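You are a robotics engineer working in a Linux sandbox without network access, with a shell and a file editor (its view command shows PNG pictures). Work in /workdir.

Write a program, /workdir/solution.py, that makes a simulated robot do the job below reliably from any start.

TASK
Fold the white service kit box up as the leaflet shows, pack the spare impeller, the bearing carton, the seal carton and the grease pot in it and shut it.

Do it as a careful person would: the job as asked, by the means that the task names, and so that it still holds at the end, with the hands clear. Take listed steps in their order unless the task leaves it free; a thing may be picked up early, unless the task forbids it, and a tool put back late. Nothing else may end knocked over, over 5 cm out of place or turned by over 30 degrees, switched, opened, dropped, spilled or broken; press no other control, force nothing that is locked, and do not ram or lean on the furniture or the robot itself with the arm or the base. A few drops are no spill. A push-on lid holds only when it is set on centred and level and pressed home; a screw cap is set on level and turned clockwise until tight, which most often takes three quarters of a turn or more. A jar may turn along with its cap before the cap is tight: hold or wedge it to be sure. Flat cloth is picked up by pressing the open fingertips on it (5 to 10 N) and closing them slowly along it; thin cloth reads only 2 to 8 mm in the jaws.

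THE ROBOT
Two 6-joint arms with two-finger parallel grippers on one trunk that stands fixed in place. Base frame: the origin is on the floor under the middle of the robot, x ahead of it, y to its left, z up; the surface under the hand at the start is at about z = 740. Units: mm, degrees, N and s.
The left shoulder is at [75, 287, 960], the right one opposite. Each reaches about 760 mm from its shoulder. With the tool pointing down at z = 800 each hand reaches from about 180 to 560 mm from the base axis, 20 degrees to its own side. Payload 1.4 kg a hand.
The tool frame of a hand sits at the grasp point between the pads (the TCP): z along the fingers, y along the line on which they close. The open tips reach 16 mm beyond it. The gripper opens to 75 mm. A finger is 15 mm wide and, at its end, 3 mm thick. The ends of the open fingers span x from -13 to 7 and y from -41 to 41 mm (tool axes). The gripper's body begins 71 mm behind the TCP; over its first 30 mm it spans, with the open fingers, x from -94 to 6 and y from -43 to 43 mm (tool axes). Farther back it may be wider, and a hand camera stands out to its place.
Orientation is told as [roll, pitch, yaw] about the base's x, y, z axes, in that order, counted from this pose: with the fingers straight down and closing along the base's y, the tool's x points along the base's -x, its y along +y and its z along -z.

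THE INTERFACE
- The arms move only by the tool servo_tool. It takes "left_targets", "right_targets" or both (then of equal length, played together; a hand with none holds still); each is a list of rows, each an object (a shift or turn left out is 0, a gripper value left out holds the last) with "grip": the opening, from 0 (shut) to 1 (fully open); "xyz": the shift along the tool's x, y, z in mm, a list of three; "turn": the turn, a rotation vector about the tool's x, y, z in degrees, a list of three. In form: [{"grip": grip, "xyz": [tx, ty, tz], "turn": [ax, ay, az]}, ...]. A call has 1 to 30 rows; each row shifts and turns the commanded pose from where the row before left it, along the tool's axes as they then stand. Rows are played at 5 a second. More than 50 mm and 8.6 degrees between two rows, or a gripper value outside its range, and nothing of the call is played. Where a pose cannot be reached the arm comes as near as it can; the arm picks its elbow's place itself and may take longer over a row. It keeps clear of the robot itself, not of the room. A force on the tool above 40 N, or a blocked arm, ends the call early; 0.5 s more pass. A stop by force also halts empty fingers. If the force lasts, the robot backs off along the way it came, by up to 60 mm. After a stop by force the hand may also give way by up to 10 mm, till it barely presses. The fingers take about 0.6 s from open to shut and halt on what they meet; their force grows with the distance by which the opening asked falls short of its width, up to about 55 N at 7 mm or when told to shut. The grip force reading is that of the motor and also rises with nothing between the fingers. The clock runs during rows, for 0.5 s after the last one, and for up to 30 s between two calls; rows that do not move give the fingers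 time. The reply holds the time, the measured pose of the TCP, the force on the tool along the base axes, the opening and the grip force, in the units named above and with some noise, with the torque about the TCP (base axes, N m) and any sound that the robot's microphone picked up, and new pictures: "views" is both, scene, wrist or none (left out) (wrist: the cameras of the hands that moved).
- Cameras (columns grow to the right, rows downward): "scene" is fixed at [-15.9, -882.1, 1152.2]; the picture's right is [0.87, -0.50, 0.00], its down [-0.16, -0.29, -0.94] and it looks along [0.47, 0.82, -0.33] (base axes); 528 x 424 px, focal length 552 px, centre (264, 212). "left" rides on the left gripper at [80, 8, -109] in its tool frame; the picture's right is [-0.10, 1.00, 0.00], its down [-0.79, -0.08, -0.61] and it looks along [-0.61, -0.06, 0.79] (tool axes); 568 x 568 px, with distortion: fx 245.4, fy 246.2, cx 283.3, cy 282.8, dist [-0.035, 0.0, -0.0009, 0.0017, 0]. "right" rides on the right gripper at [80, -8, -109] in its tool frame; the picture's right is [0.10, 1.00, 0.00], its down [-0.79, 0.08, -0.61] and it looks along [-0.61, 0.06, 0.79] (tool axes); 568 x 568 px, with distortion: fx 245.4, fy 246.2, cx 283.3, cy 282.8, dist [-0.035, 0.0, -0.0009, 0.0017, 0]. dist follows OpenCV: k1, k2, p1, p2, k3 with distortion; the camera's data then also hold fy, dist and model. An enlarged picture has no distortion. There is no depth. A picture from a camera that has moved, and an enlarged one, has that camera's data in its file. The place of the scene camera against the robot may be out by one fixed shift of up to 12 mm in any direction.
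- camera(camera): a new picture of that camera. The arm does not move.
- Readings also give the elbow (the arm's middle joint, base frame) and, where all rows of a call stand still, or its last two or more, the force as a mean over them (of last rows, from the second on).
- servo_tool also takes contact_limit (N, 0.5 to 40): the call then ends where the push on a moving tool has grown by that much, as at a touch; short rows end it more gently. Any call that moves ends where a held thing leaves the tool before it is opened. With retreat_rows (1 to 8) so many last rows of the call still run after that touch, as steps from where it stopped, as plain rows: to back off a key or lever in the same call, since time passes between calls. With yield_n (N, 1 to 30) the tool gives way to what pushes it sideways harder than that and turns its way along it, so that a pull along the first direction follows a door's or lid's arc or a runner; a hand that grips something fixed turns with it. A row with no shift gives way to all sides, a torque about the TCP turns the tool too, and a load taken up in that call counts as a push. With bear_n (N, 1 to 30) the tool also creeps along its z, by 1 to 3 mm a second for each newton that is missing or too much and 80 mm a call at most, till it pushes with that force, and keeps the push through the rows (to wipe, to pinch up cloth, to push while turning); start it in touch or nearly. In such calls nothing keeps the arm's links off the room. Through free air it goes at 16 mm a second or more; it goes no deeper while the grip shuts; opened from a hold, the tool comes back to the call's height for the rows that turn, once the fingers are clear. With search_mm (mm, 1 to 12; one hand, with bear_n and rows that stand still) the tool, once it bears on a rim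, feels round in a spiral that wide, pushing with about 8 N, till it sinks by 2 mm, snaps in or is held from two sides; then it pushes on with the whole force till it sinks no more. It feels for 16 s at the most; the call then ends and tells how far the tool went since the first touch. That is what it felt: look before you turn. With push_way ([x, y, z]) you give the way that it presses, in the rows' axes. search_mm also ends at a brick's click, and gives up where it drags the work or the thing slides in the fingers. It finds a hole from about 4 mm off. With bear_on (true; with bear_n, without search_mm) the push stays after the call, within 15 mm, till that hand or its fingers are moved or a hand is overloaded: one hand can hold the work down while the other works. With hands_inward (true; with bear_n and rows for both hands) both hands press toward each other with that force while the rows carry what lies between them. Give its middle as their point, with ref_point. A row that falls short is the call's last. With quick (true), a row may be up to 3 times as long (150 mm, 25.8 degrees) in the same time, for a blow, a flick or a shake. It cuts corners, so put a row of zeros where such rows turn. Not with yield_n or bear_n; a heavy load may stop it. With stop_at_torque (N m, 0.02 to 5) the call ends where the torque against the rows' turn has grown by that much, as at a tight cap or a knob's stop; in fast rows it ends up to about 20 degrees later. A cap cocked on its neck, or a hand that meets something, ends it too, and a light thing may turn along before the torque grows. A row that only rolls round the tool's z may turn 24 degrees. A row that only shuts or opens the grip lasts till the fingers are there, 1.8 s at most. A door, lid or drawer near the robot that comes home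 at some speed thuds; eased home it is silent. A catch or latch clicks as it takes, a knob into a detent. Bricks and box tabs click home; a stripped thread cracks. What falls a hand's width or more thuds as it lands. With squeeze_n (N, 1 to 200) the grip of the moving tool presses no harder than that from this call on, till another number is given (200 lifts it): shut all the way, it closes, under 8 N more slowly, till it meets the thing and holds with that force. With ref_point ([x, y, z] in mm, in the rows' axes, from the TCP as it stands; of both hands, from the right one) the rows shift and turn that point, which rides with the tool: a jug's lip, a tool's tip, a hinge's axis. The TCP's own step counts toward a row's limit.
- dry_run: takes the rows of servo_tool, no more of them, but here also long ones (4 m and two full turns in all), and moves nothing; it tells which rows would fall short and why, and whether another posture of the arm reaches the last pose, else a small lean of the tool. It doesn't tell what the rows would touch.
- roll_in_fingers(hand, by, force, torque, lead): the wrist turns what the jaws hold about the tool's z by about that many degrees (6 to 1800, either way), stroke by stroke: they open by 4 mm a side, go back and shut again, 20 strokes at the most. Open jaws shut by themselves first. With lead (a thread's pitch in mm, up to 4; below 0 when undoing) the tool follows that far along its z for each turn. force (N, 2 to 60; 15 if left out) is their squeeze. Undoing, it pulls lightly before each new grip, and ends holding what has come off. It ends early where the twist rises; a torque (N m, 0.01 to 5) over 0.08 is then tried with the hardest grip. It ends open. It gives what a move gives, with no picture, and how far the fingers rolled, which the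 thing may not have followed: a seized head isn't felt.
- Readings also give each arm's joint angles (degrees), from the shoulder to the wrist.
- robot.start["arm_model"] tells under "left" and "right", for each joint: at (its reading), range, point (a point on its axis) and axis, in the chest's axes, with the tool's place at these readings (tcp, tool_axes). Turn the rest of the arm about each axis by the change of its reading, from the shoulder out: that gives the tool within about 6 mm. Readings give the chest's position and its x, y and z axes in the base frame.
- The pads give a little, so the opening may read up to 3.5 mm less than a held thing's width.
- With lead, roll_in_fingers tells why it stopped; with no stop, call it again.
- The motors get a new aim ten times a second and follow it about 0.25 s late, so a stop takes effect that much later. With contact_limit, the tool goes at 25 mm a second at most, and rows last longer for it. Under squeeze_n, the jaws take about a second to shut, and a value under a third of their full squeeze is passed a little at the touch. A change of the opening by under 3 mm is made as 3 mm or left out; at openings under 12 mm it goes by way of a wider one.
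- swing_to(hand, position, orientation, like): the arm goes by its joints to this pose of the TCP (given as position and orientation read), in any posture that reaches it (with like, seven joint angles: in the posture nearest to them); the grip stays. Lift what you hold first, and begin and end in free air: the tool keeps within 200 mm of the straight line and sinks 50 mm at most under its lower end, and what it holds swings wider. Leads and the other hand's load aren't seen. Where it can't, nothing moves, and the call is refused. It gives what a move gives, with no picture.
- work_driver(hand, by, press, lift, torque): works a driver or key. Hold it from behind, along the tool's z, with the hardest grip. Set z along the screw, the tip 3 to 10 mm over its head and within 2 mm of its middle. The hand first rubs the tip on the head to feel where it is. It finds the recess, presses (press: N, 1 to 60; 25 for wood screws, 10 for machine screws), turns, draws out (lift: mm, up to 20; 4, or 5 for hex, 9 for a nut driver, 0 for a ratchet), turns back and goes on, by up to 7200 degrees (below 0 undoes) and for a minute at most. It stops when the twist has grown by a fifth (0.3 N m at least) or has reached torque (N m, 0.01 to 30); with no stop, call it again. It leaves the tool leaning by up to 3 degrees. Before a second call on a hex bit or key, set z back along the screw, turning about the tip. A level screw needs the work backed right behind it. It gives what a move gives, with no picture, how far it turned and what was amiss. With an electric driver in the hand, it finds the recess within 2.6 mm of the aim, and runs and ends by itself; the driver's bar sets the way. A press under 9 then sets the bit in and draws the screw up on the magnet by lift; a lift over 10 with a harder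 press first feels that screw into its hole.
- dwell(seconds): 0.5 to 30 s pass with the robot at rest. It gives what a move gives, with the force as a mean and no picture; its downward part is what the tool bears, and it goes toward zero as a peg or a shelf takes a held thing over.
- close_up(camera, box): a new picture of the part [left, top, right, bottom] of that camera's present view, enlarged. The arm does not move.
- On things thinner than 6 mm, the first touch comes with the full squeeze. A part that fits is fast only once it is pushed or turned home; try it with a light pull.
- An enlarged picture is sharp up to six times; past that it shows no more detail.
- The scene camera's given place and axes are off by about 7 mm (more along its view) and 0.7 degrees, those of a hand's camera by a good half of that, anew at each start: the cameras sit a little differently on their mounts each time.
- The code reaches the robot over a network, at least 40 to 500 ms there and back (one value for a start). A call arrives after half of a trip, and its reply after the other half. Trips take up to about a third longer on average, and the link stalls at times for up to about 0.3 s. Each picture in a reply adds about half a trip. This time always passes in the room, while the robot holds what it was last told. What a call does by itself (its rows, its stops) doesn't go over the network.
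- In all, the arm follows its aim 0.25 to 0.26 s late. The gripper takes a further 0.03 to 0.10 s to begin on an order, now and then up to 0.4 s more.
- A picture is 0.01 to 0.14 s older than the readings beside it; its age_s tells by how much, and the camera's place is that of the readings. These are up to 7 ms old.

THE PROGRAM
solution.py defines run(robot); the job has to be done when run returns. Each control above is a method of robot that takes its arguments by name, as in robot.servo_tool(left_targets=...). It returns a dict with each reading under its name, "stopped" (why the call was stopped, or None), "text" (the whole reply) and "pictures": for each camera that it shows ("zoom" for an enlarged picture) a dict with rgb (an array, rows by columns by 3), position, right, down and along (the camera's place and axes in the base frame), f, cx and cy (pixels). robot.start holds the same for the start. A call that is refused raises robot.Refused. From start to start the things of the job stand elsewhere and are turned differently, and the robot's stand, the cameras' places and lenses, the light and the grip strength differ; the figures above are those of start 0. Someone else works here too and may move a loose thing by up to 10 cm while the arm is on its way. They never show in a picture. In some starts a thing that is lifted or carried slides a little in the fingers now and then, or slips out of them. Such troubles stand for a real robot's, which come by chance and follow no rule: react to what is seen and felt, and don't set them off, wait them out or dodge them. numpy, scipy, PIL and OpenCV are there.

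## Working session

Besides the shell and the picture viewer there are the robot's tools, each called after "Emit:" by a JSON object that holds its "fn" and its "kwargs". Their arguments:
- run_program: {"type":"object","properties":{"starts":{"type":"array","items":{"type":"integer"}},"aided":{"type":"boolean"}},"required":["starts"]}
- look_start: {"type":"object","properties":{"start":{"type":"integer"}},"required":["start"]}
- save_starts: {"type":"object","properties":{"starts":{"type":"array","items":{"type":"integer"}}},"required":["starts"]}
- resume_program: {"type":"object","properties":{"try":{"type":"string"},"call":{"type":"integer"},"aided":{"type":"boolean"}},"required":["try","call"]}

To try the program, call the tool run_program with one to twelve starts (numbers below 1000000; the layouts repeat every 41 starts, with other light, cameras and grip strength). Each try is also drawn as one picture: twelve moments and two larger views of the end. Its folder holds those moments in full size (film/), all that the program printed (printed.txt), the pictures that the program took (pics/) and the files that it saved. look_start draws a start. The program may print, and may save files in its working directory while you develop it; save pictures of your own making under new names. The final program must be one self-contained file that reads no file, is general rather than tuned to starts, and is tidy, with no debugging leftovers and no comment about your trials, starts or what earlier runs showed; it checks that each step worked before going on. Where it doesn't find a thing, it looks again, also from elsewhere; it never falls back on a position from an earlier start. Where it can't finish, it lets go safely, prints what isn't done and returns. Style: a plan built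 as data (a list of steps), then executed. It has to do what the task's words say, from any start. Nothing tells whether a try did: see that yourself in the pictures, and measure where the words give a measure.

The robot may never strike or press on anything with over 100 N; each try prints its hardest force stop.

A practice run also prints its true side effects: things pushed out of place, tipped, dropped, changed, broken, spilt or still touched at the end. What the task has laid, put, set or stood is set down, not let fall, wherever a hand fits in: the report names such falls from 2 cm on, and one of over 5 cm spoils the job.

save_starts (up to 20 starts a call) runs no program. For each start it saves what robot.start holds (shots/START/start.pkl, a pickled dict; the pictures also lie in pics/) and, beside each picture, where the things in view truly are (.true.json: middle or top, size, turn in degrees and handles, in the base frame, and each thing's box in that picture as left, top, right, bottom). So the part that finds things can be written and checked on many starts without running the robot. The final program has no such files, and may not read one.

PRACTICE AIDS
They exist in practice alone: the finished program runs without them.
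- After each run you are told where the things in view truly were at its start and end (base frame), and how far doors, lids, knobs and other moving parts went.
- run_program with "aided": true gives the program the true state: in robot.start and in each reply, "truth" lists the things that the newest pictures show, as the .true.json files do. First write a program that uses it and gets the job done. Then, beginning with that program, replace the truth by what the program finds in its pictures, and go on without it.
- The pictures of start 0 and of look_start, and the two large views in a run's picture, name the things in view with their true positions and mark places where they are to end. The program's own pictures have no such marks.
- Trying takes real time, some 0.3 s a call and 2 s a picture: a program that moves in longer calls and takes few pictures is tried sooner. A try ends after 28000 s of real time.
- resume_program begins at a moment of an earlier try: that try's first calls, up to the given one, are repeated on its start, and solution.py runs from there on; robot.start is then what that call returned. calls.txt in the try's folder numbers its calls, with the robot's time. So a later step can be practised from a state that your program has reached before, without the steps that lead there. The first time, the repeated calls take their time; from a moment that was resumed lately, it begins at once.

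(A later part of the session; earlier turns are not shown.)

Emit:
{"fn": "run_program", "kwargs": {"starts": [0,2,10,19], "aided": true}}

```text
start 0: the program ran to its end; ended at 368 s after 219 calls; force stops 0; side effects: none; picture: runs/074_start0/film.png
truly, at the start (base frame, mm): white service kit box middle [428.0, 18.0, 741.0], turned -175.0 degrees; spare impeller middle [639.0, 179.0, 749.0], turned 109.0 degrees; white service kit box inside top [428.0, 16.0, 743.0], turned -175.0 degrees; bearing carton middle [424.0, 270.0, 748.0], turned -92.0 degrees; seal carton middle [508.0, -498.0, 749.0], turned -111.0 degrees; grease pot middle [302.0, -366.0, 749.0], turned -155.0 degrees; white service kit box right lid wing middle [334.0, -213.0, 741.0], turned to 0.0 degrees (shut 90.0, open 0.0); white service kit box lid middle [446.0, -201.0, 741.0], turned to 0.0 degrees (shut 90.0, open 0.0); white service kit box lid flap middle [454.0, -303.0, 741.0], turned to 0.0 degrees (shut 90.0, open 0.0); white service kit box right back ear middle [315.0, -104.0, 741.0], turned to 0.0 degrees (shut 90.0, open 0.0); white service kit box right front ear middle [297.0, 120.0, 741.0], turned to -0.0 degrees (shut 90.0, open 0.0); white service kit box back wall middle [437.0, -94.0, 741.0], turned to -0.0 degrees (shut 90.0, open 0.0); white service kit box right side middle [306.0, 8.0, 741.0], turned to 0.0 degrees (shut 90.0, open 0.0); white service kit box left lid wing middle [557.0, -195.0, 741.0], turned to 0.0 degrees (shut 90.0, open 0.0); white service kit box front wall middle [419.0, 130.0, 741.0], turned to -0.0 degrees (shut 90.0, open 0.0); white service kit box wall top middle [416.0, 158.0, 741.0], turned to -0.0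 degrees (shut 90.0, open 0.0)
truly, at the end (base frame, mm): white service kit box middle [428.0, 18.0, 741.0], turned -175.0 degrees; spare impeller middle [639.0, 179.0, 749.0], turned 109.0 degrees; white service kit box inside top [428.0, 16.0, 743.0], turned -175.0 degrees; bearing carton middle [424.0, 270.0, 748.0], turned -92.0 degrees; seal carton middle [508.0, -498.0, 749.0], turned -111.0 degrees; grease pot middle [302.0, -366.0, 749.0], turned -155.0 degrees; white service kit box right lid wing middle [334.0, -213.0, 741.0], turned to 0.0 degrees (shut 90.0, open 0.0); white service kit box lid flap middle [454.0, -303.0, 741.0], turned to 0.0 degrees (shut 90.0, open 0.0); white service kit box inner wall middle [414.0, 187.0, 741.0], turned to -0.0 degrees (shut 90.0, open 0.0); white service kit box right front ear middle [297.0, 120.0, 741.0], turned to -0.0 degrees (shut 90.0, open 0.0); white service kit box lid middle [446.0, -201.0, 741.0], turned to 0.0 degrees (shut 90.0, open 0.0); white service kit box wall top middle [416.0, 158.0, 741.0], turned to -0.0 degrees (shut 90.0, open 0.0); white service kit box right back ear middle [315.0, -104.0, 741.0], turned to 0.0 degrees (shut 90.0, open 0.0); white service kit box front wall middle [419.0, 130.0, 741.0], turned to -0.0 degrees (shut 90.0, open 0.0); white service kit box back wall middle [437.0, -94.0, 741.0], turned to -0.0 degrees (shut 90.0, open 0.0); white service kit box left lid wing middle [557.0, -195.0, 741.0], turned to 0.0 degrees (shut 90.0, open 0.0)
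truly, parts that move: white service kit box right lid wing turns from 90 (shut) to 0 (open) degrees: 0 at the start, 0 to 0 on the way, 0 at the end; white service kit box lid turns from 90 (shut) to 0 (open) degrees: 0 at the start, 0 to 0 on the way, 0 at the end; white service kit box lid flap turns from 90 (shut) to 0 (open) degrees: 0 at the start, 0 to 0 on the way, 0 at the end; white service kit box right back ear turns from 90 (shut) to 0 (open) degrees: 0 at the start, 0 to 0 on the way, 0 at the end; white service kit box right front ear turns from 90 (shut) to 0 (open) degrees: -0 at the start, -0 to -0 on the way, -0 at the end; white service kit box back wall turns from 90 (shut) to 0 (open) degrees: -0 at the start, -0 to -0 on the way, -0 at the end; white service kit box right side turns from 90 (shut) to 0 (open) degrees: 0 at the start, 0 to 0 on the way, 0 at the end; white service kit box left lid wing turns from 90 (shut) to 0 (open) degrees: 0 at the start, 0 to 0 on the way, 0 at the end

start 2: the program ran to its end; ended at 571 s after 219 calls; force stops 0; side effects: none; picture: runs/074_start2/film.png
truly, at the start (base frame, mm): white service kit box middle [347.0, -36.0, 741.0], turned -4.0 degrees; spare impeller middle [278.0, 384.0, 749.0], turned 178.0 degrees; white service kit box inside top [348.0, -34.0, 743.0], turned -4.0 degrees; bearing carton middle [529.0, 403.0, 748.0], turned 71.0 degrees; seal carton middle [370.0, -483.0, 749.0], turned 127.0 degrees; grease pot middle [576.0, -304.0, 749.0], turned -108.0 degrees; white service kit box back wall middle [355.0, 76.0, 741.0], turned to -0.0 degrees (shut 90.0, open 0.0); white service kit box lid middle [363.0, 183.0, 741.0], turned to 0.0 degrees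 (shut 90.0, open 0.0); white service kit box left back ear middle [234.0, 84.0, 741.0], turned to 0.0 degrees (shut 90.0, open 0.0); white service kit box left lid wing middle [251.0, 194.0, 741.0], turned to 0.0 degrees (shut 90.0, open 0.0); white service kit box right lid wing middle [475.0, 178.0, 741.0], turned to 0.0 degrees (shut 90.0, open 0.0); white service kit box left side middle [226.0, -28.0, 741.0], turned to 0.0 degrees (shut 90.0, open 0.0); white service kit box right back ear middle [477.0, 67.0, 741.0], turned to 0.0 degrees (shut 90.0, open 0.0); white service kit box lid flap middle [370.0, 285.0, 741.0], turned to 0.0 degrees (shut 90.0, open 0.0); white service kit box right side middle [469.0, -45.0, 741.0], turned to 0.0 degrees (shut 90.0, open 0.0); white service kit box front wall middle [340.0, -148.0, 741.0], turned to -0.0 degrees (shut 90.0, open 0.0)
truly, at the end (base frame, mm): white service kit box middle [376.0, -41.0, 745.0], turned 7.0 degrees; spare impeller middle [372.0, 438.0, 749.0], turned 178.0 degrees; white service kit box inside top [376.0, -40.0, 747.0], turned 7.0 degrees; bearing carton middle [529.0, 403.0, 748.0], turned 71.0 degrees; seal carton middle [370.0, -483.0, 749.0], turned 127.0 degrees; grease pot middle [576.0, -304.0, 749.0], turned -108.0 degrees; white service kit box lid flap middle [336.0, 278.0, 743.0], turned to 0.2 degrees (shut 90.0, open 0.0); white service kit box inner wall middle [397.0, -210.0, 749.0], turned to -0.0 degrees (shut 90.0, open 0.0); white service kit box left front ear middle [269.0, -168.0, 746.0], turned to 0.4 degrees (shut 90.0, open 0.0); white service kit box lid middle [349.0, 176.0, 743.0], turned to 0.5 degrees (shut 90.0, open 0.0); white service kit box left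 lid wing middle [237.0, 165.0, 742.0], turned to 0.3 degrees (shut 90.0, open 0.0); white service kit box wall top middle [394.0, -181.0, 748.0], turned to 0.5 degrees (shut 90.0, open 0.0); white service kit box front wall middle [390.0, -153.0, 747.0], turned to 0.4 degrees (shut 90.0, open 0.0); white service kit box right lid wing middle [459.0, 193.0, 744.0], turned to 0.1 degrees (shut 90.0, open 0.0); white service kit box back wall middle [362.0, 70.0, 743.0], turned to 0.7 degrees (shut 90.0, open 0.0); white service kit box left back ear middle [241.0, 54.0, 742.0], turned to 1.0 degrees (shut 90.0, open 0.0)
truly, parts that move: white service kit box back wall turns from 90 (shut) to 0 (open) degrees: -0 at the start, -1.5 to 0.8 on the way, 0.7 at the end; white service kit box lid turns from 90 (shut) to 0 (open) degrees: 0 at the start, -0.1 to 1.2 on the way, 0.5 at the end; white service kit box left back ear turns from 90 (shut) to 0 (open) degrees: 0 at the start, 0 to 1.2 on the way, 1 at the end; white service kit box left lid wing turns from 90 (shut) to 0 (open) degrees: 0 at the start, 0 to 0.3 on the way, 0.3 at the end; white service kit box right lid wing turns from 90 (shut) to 0 (open) degrees: 0 at the start, 0 to 0.1 on the way, 0.1 at the end; white service kit box left side turns from 90 (shut) to 0 (open) degrees: 0 at the start, 0 to 0.6 on the way, 0.6 at the end; white service kit box right back ear turns from 90 (shut) to 0 (open) degrees: 0 at the start, -37.1 to 0 on the way, -12.3 at the end; white service kit box lid flap turns from 90 (shut) to 0 (open) degrees: 0 at the start, 0 to 0.2 on the way, 0.2 at the end

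start 10: the program ran to its end; ended at 809 s after 337 calls; force stops 0; side effects: none; picture: runs/074_start10/film.png
truly, at the start (base frame, mm): white service kit box middle [537.0, 98.0, 741.0], turned -170.0 degrees; spare impeller middle [498.0, 389.0, 749.0], turned -104.0 degrees; white service kit box inside top [537.0, 96.0, 743.0], turned -170.0 degrees; bearing carton middle [607.0, 359.0, 748.0], turned 131.0 degrees; seal carton middle [410.0, -272.0, 749.0], turned 172.0 degrees; grease pot middle [481.0, -371.0, 749.0], turned -26.0 degrees; white service kit box right front ear middle [397.0, 188.0, 741.0], turned to -0.0 degrees (shut 90.0, open 0.0); white service kit box right side middle [416.0, 77.0, 741.0], turned to 0.0 degrees (shut 90.0, open 0.0); white service kit box wall top middle [513.0, 237.0, 741.0], turned to -0.0 degrees (shut 90.0, open 0.0); white service kit box front wall middle [518.0, 208.0, 741.0], turned to -0.0 degrees (shut 90.0, open 0.0); white service kit box inner wall middle [508.0, 265.0, 741.0], turned to -0.0 degrees (shut 90.0, open 0.0); white service kit box right back ear middle [436.0, -33.0, 741.0], turned to 0.0 degrees (shut 90.0, open 0.0); white service kit box right lid wing middle [464.0, -141.0, 741.0], turned to 0.0 degrees (shut 90.0, open 0.0); white service kit box left front ear middle [638.0, 229.0, 741.0], turned to -0.0 degrees (shut 90.0, open 0.0); white service kit box back wall middle [556.0, -13.0, 741.0], turned to -0.0 degrees (shut 90.0, open 0.0); white service kit box left side middle [657.0, 119.0, 741.0], turned to 0.0 degrees (shut 90.0, open 0.0)
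truly, at the end (base frame, mm): white service kit box middle [357.0, 38.0, 742.0], turned 173.0 degrees; spare impeller middle [498.0, 389.0, 749.0], turned -104.0 degrees; white service kit box inside top [357.0, 37.0, 743.0], turned 173.0 degrees; bearing carton middle [348.0, 464.0, 748.0], turned 180.0 degrees; seal carton middle [350.0, -449.0, 749.0], turned 0.0 degrees; grease pot middle [450.0, -416.0, 749.0], turned 125.0 degrees; white service kit box lid flap middle [318.0, -281.0, 742.0], turned to 0.3 degrees (shut 90.0, open 0.0); white service kit box inner wall middle [378.0, 207.0, 742.0], turned to -0.0 degrees (shut 90.0, open 0.0); white service kit box right front ear middle [250.0, 165.0, 742.0], turned to 0.1 degrees (shut 90.0, open 0.0); white service kit box lid middle [331.0, -179.0, 742.0], turned to -0.0 degrees (shut 90.0, open 0.0); white service kit box right lid wing middle [219.0, -169.0, 742.0], turned to 0.3 degrees (shut 90.0, open 0.0); white service kit box wall top middle [375.0, 178.0, 742.0], turned to 0.6 degrees (shut 90.0, open 0.0); white service kit box front wall middle [371.0, 150.0, 742.0], turned to 0.1 degrees (shut 90.0, open 0.0); white service kit box left lid wing middle [441.0, -196.0, 742.0], turned to 0.4 degrees (shut 90.0, open 0.0); white service kit box back wall middle [344.0, -73.0, 742.0], turned to -0.0 degrees (shut 90.0, open 0.0); white service kit box left front ear middle [483.0, 136.0, 761.0], turned to -1.4 degrees (shut 90.0, open 0.0)
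truly, parts that move: white service kit box right front ear turns from 90 (shut) to 0 (open) degrees: -0 at the start, -0 to 0.1 on the way, 0.1 at the end; white service kit box right side turns from 90 (shut) to 0 (open) degrees: 0 at the start, 0 to 0.2 on the way, 0.1 at the end; white service kit box wall top turns from 90 (shut) to 0 (open) degrees: -0 at the start, -0 to 0.7 on the way, 0.6 at the end; white service kit box front wall turns from 90 (shut) to 0 (open) degrees: -0 at the start, -0.1 to 0.1 on the way, 0.1 at the end; white service kit box inner wall turns from 90 (shut) to 0 (open) degrees: -0 at the start, -0 to -0 on the way, -0 at the end; white service kit box right back ear turns from 90 (shut) to 0 (open) degrees: 0 at the start, 0 to 1.3 on the way, 0.9 at the end; white service kit box right lid wing turns from 90 (shut) to 0 (open) degrees: 0 at the start, 0 to 0.3 on the way, 0.3 at the end; white service kit box left front ear turns from 90 (shut) to 0 (open) degrees: -0 at the start, -10.3 to 0.2 on the way, -1.4 at the end

start 19: the program ran to its end; ended at 338 s after 187 calls; force stops 0; side effects: sk box on the floor; sk box lid is still touched; picture: runs/074_start19/film.png
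truly, at the start (base frame, mm): white service kit box middle [507.0, 74.0, 741.0], turned -171.0 degrees; spare impeller middle [546.0, 373.0, 749.0], turned -80.0 degrees; white service kit box inside top [507.0, 73.0, 743.0], turned -171.0 degrees; bearing carton middle [683.0, 306.0, 748.0], turned 131.0 degrees; seal carton middle [603.0, -396.0, 749.0], turned 13.0 degrees; grease pot middle [607.0, -314.0, 749.0], turned 91.0 degrees; white service kit box inner wall middle [481.0, 242.0, 741.0], turned to -0.0 degrees (shut 90.0, open 0.0); white service kit box lid flap middle [557.0, -244.0, 741.0], turned to 0.0 degrees (shut 90.0, open 0.0); white service kit box right lid wing middle [432.0, -163.0, 741.0], turned to 0.0 degrees (shut 90.0, open 0.0); white service kit box wall top middle [485.0, 214.0, 741.0], turned to -0.0 degrees (shut 90.0, open 0.0); white service kit box right front ear middle [369.0, 166.0, 741.0], turned to -0.0 degrees (shut 90.0, open 0.0); white service kit box front wall middle [490.0, 185.0, 741.0], turned to -0.0 degrees (shut 90.0, open 0.0)
truly, at the end (base frame, mm): white service kit box middle [116.0, 418.0, 49.0], turned -2.0 degrees; spare impeller middle [546.0, 373.0, 749.0], turned -80.0 degrees; white service kit box inside top [116.0, 416.0, 48.0], turned -2.0 degrees; bearing carton middle [402.0, 439.0, 748.0], turned 61.0 degrees; seal carton middle [603.0, -396.0, 749.0], turned 13.0 degrees; grease pot middle [394.0, -468.0, 749.0], turned 60.0 degrees
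truly, parts that move: white service kit box inner wall turns from 90 (shut) to 0 (open) degrees: -0 at the start, -0 to -0 on the way, -0 at the end; white service kit box lid flap turns from 90 (shut) to 0 (open) degrees: 0 at the start, 0 to 0.3 on the way, 0.3 at the end; white service kit box right lid wing turns from 90 (shut) to 0 (open) degrees: 0 at the start, 0 to 0.2 on the way, 0.2 at the end; white service kit box wall top turns from 90 (shut) to 0 (open) degrees: -0 at the start, -0 to 0.6 on the way, 0.4 at the end; white service kit box right front ear turns from 90 (shut) to 0 (open) degrees: -0 at the start, -0 to 0.1 on the way, -0 at the end; white service kit box front wall turns from 90 (shut) to 0 (open) degrees: -0 at the start, -0 to 0.3 on the way, 0.1 at the end; white service kit box left front ear turns from 90 (shut) to 0 (open) degrees: -0 at the start, -0 to 0.1 on the way, 0 at the end; white service kit box right side turns from 90 (shut) to 0 (open) degrees: 0 at the start, 0 to 0.1 on the way, 0 at the end
```

```bash
cd /workdir && ls runs | tail -8 && wc -l src/*.py dev/dv.py
```

```text
070_start0
071_start0
072_start0
073_start0
074_start0
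074_start10
074_start19
074_start2
   374 src/p1_geometry.py
   440 src/p2_sight.py
   400 src/p3_motion.py
   479 src/p4_folding.py
   248 src/p5_packing.py
   171 src/p6_plan.py
   131 dev/dv.py
  2243 total
```

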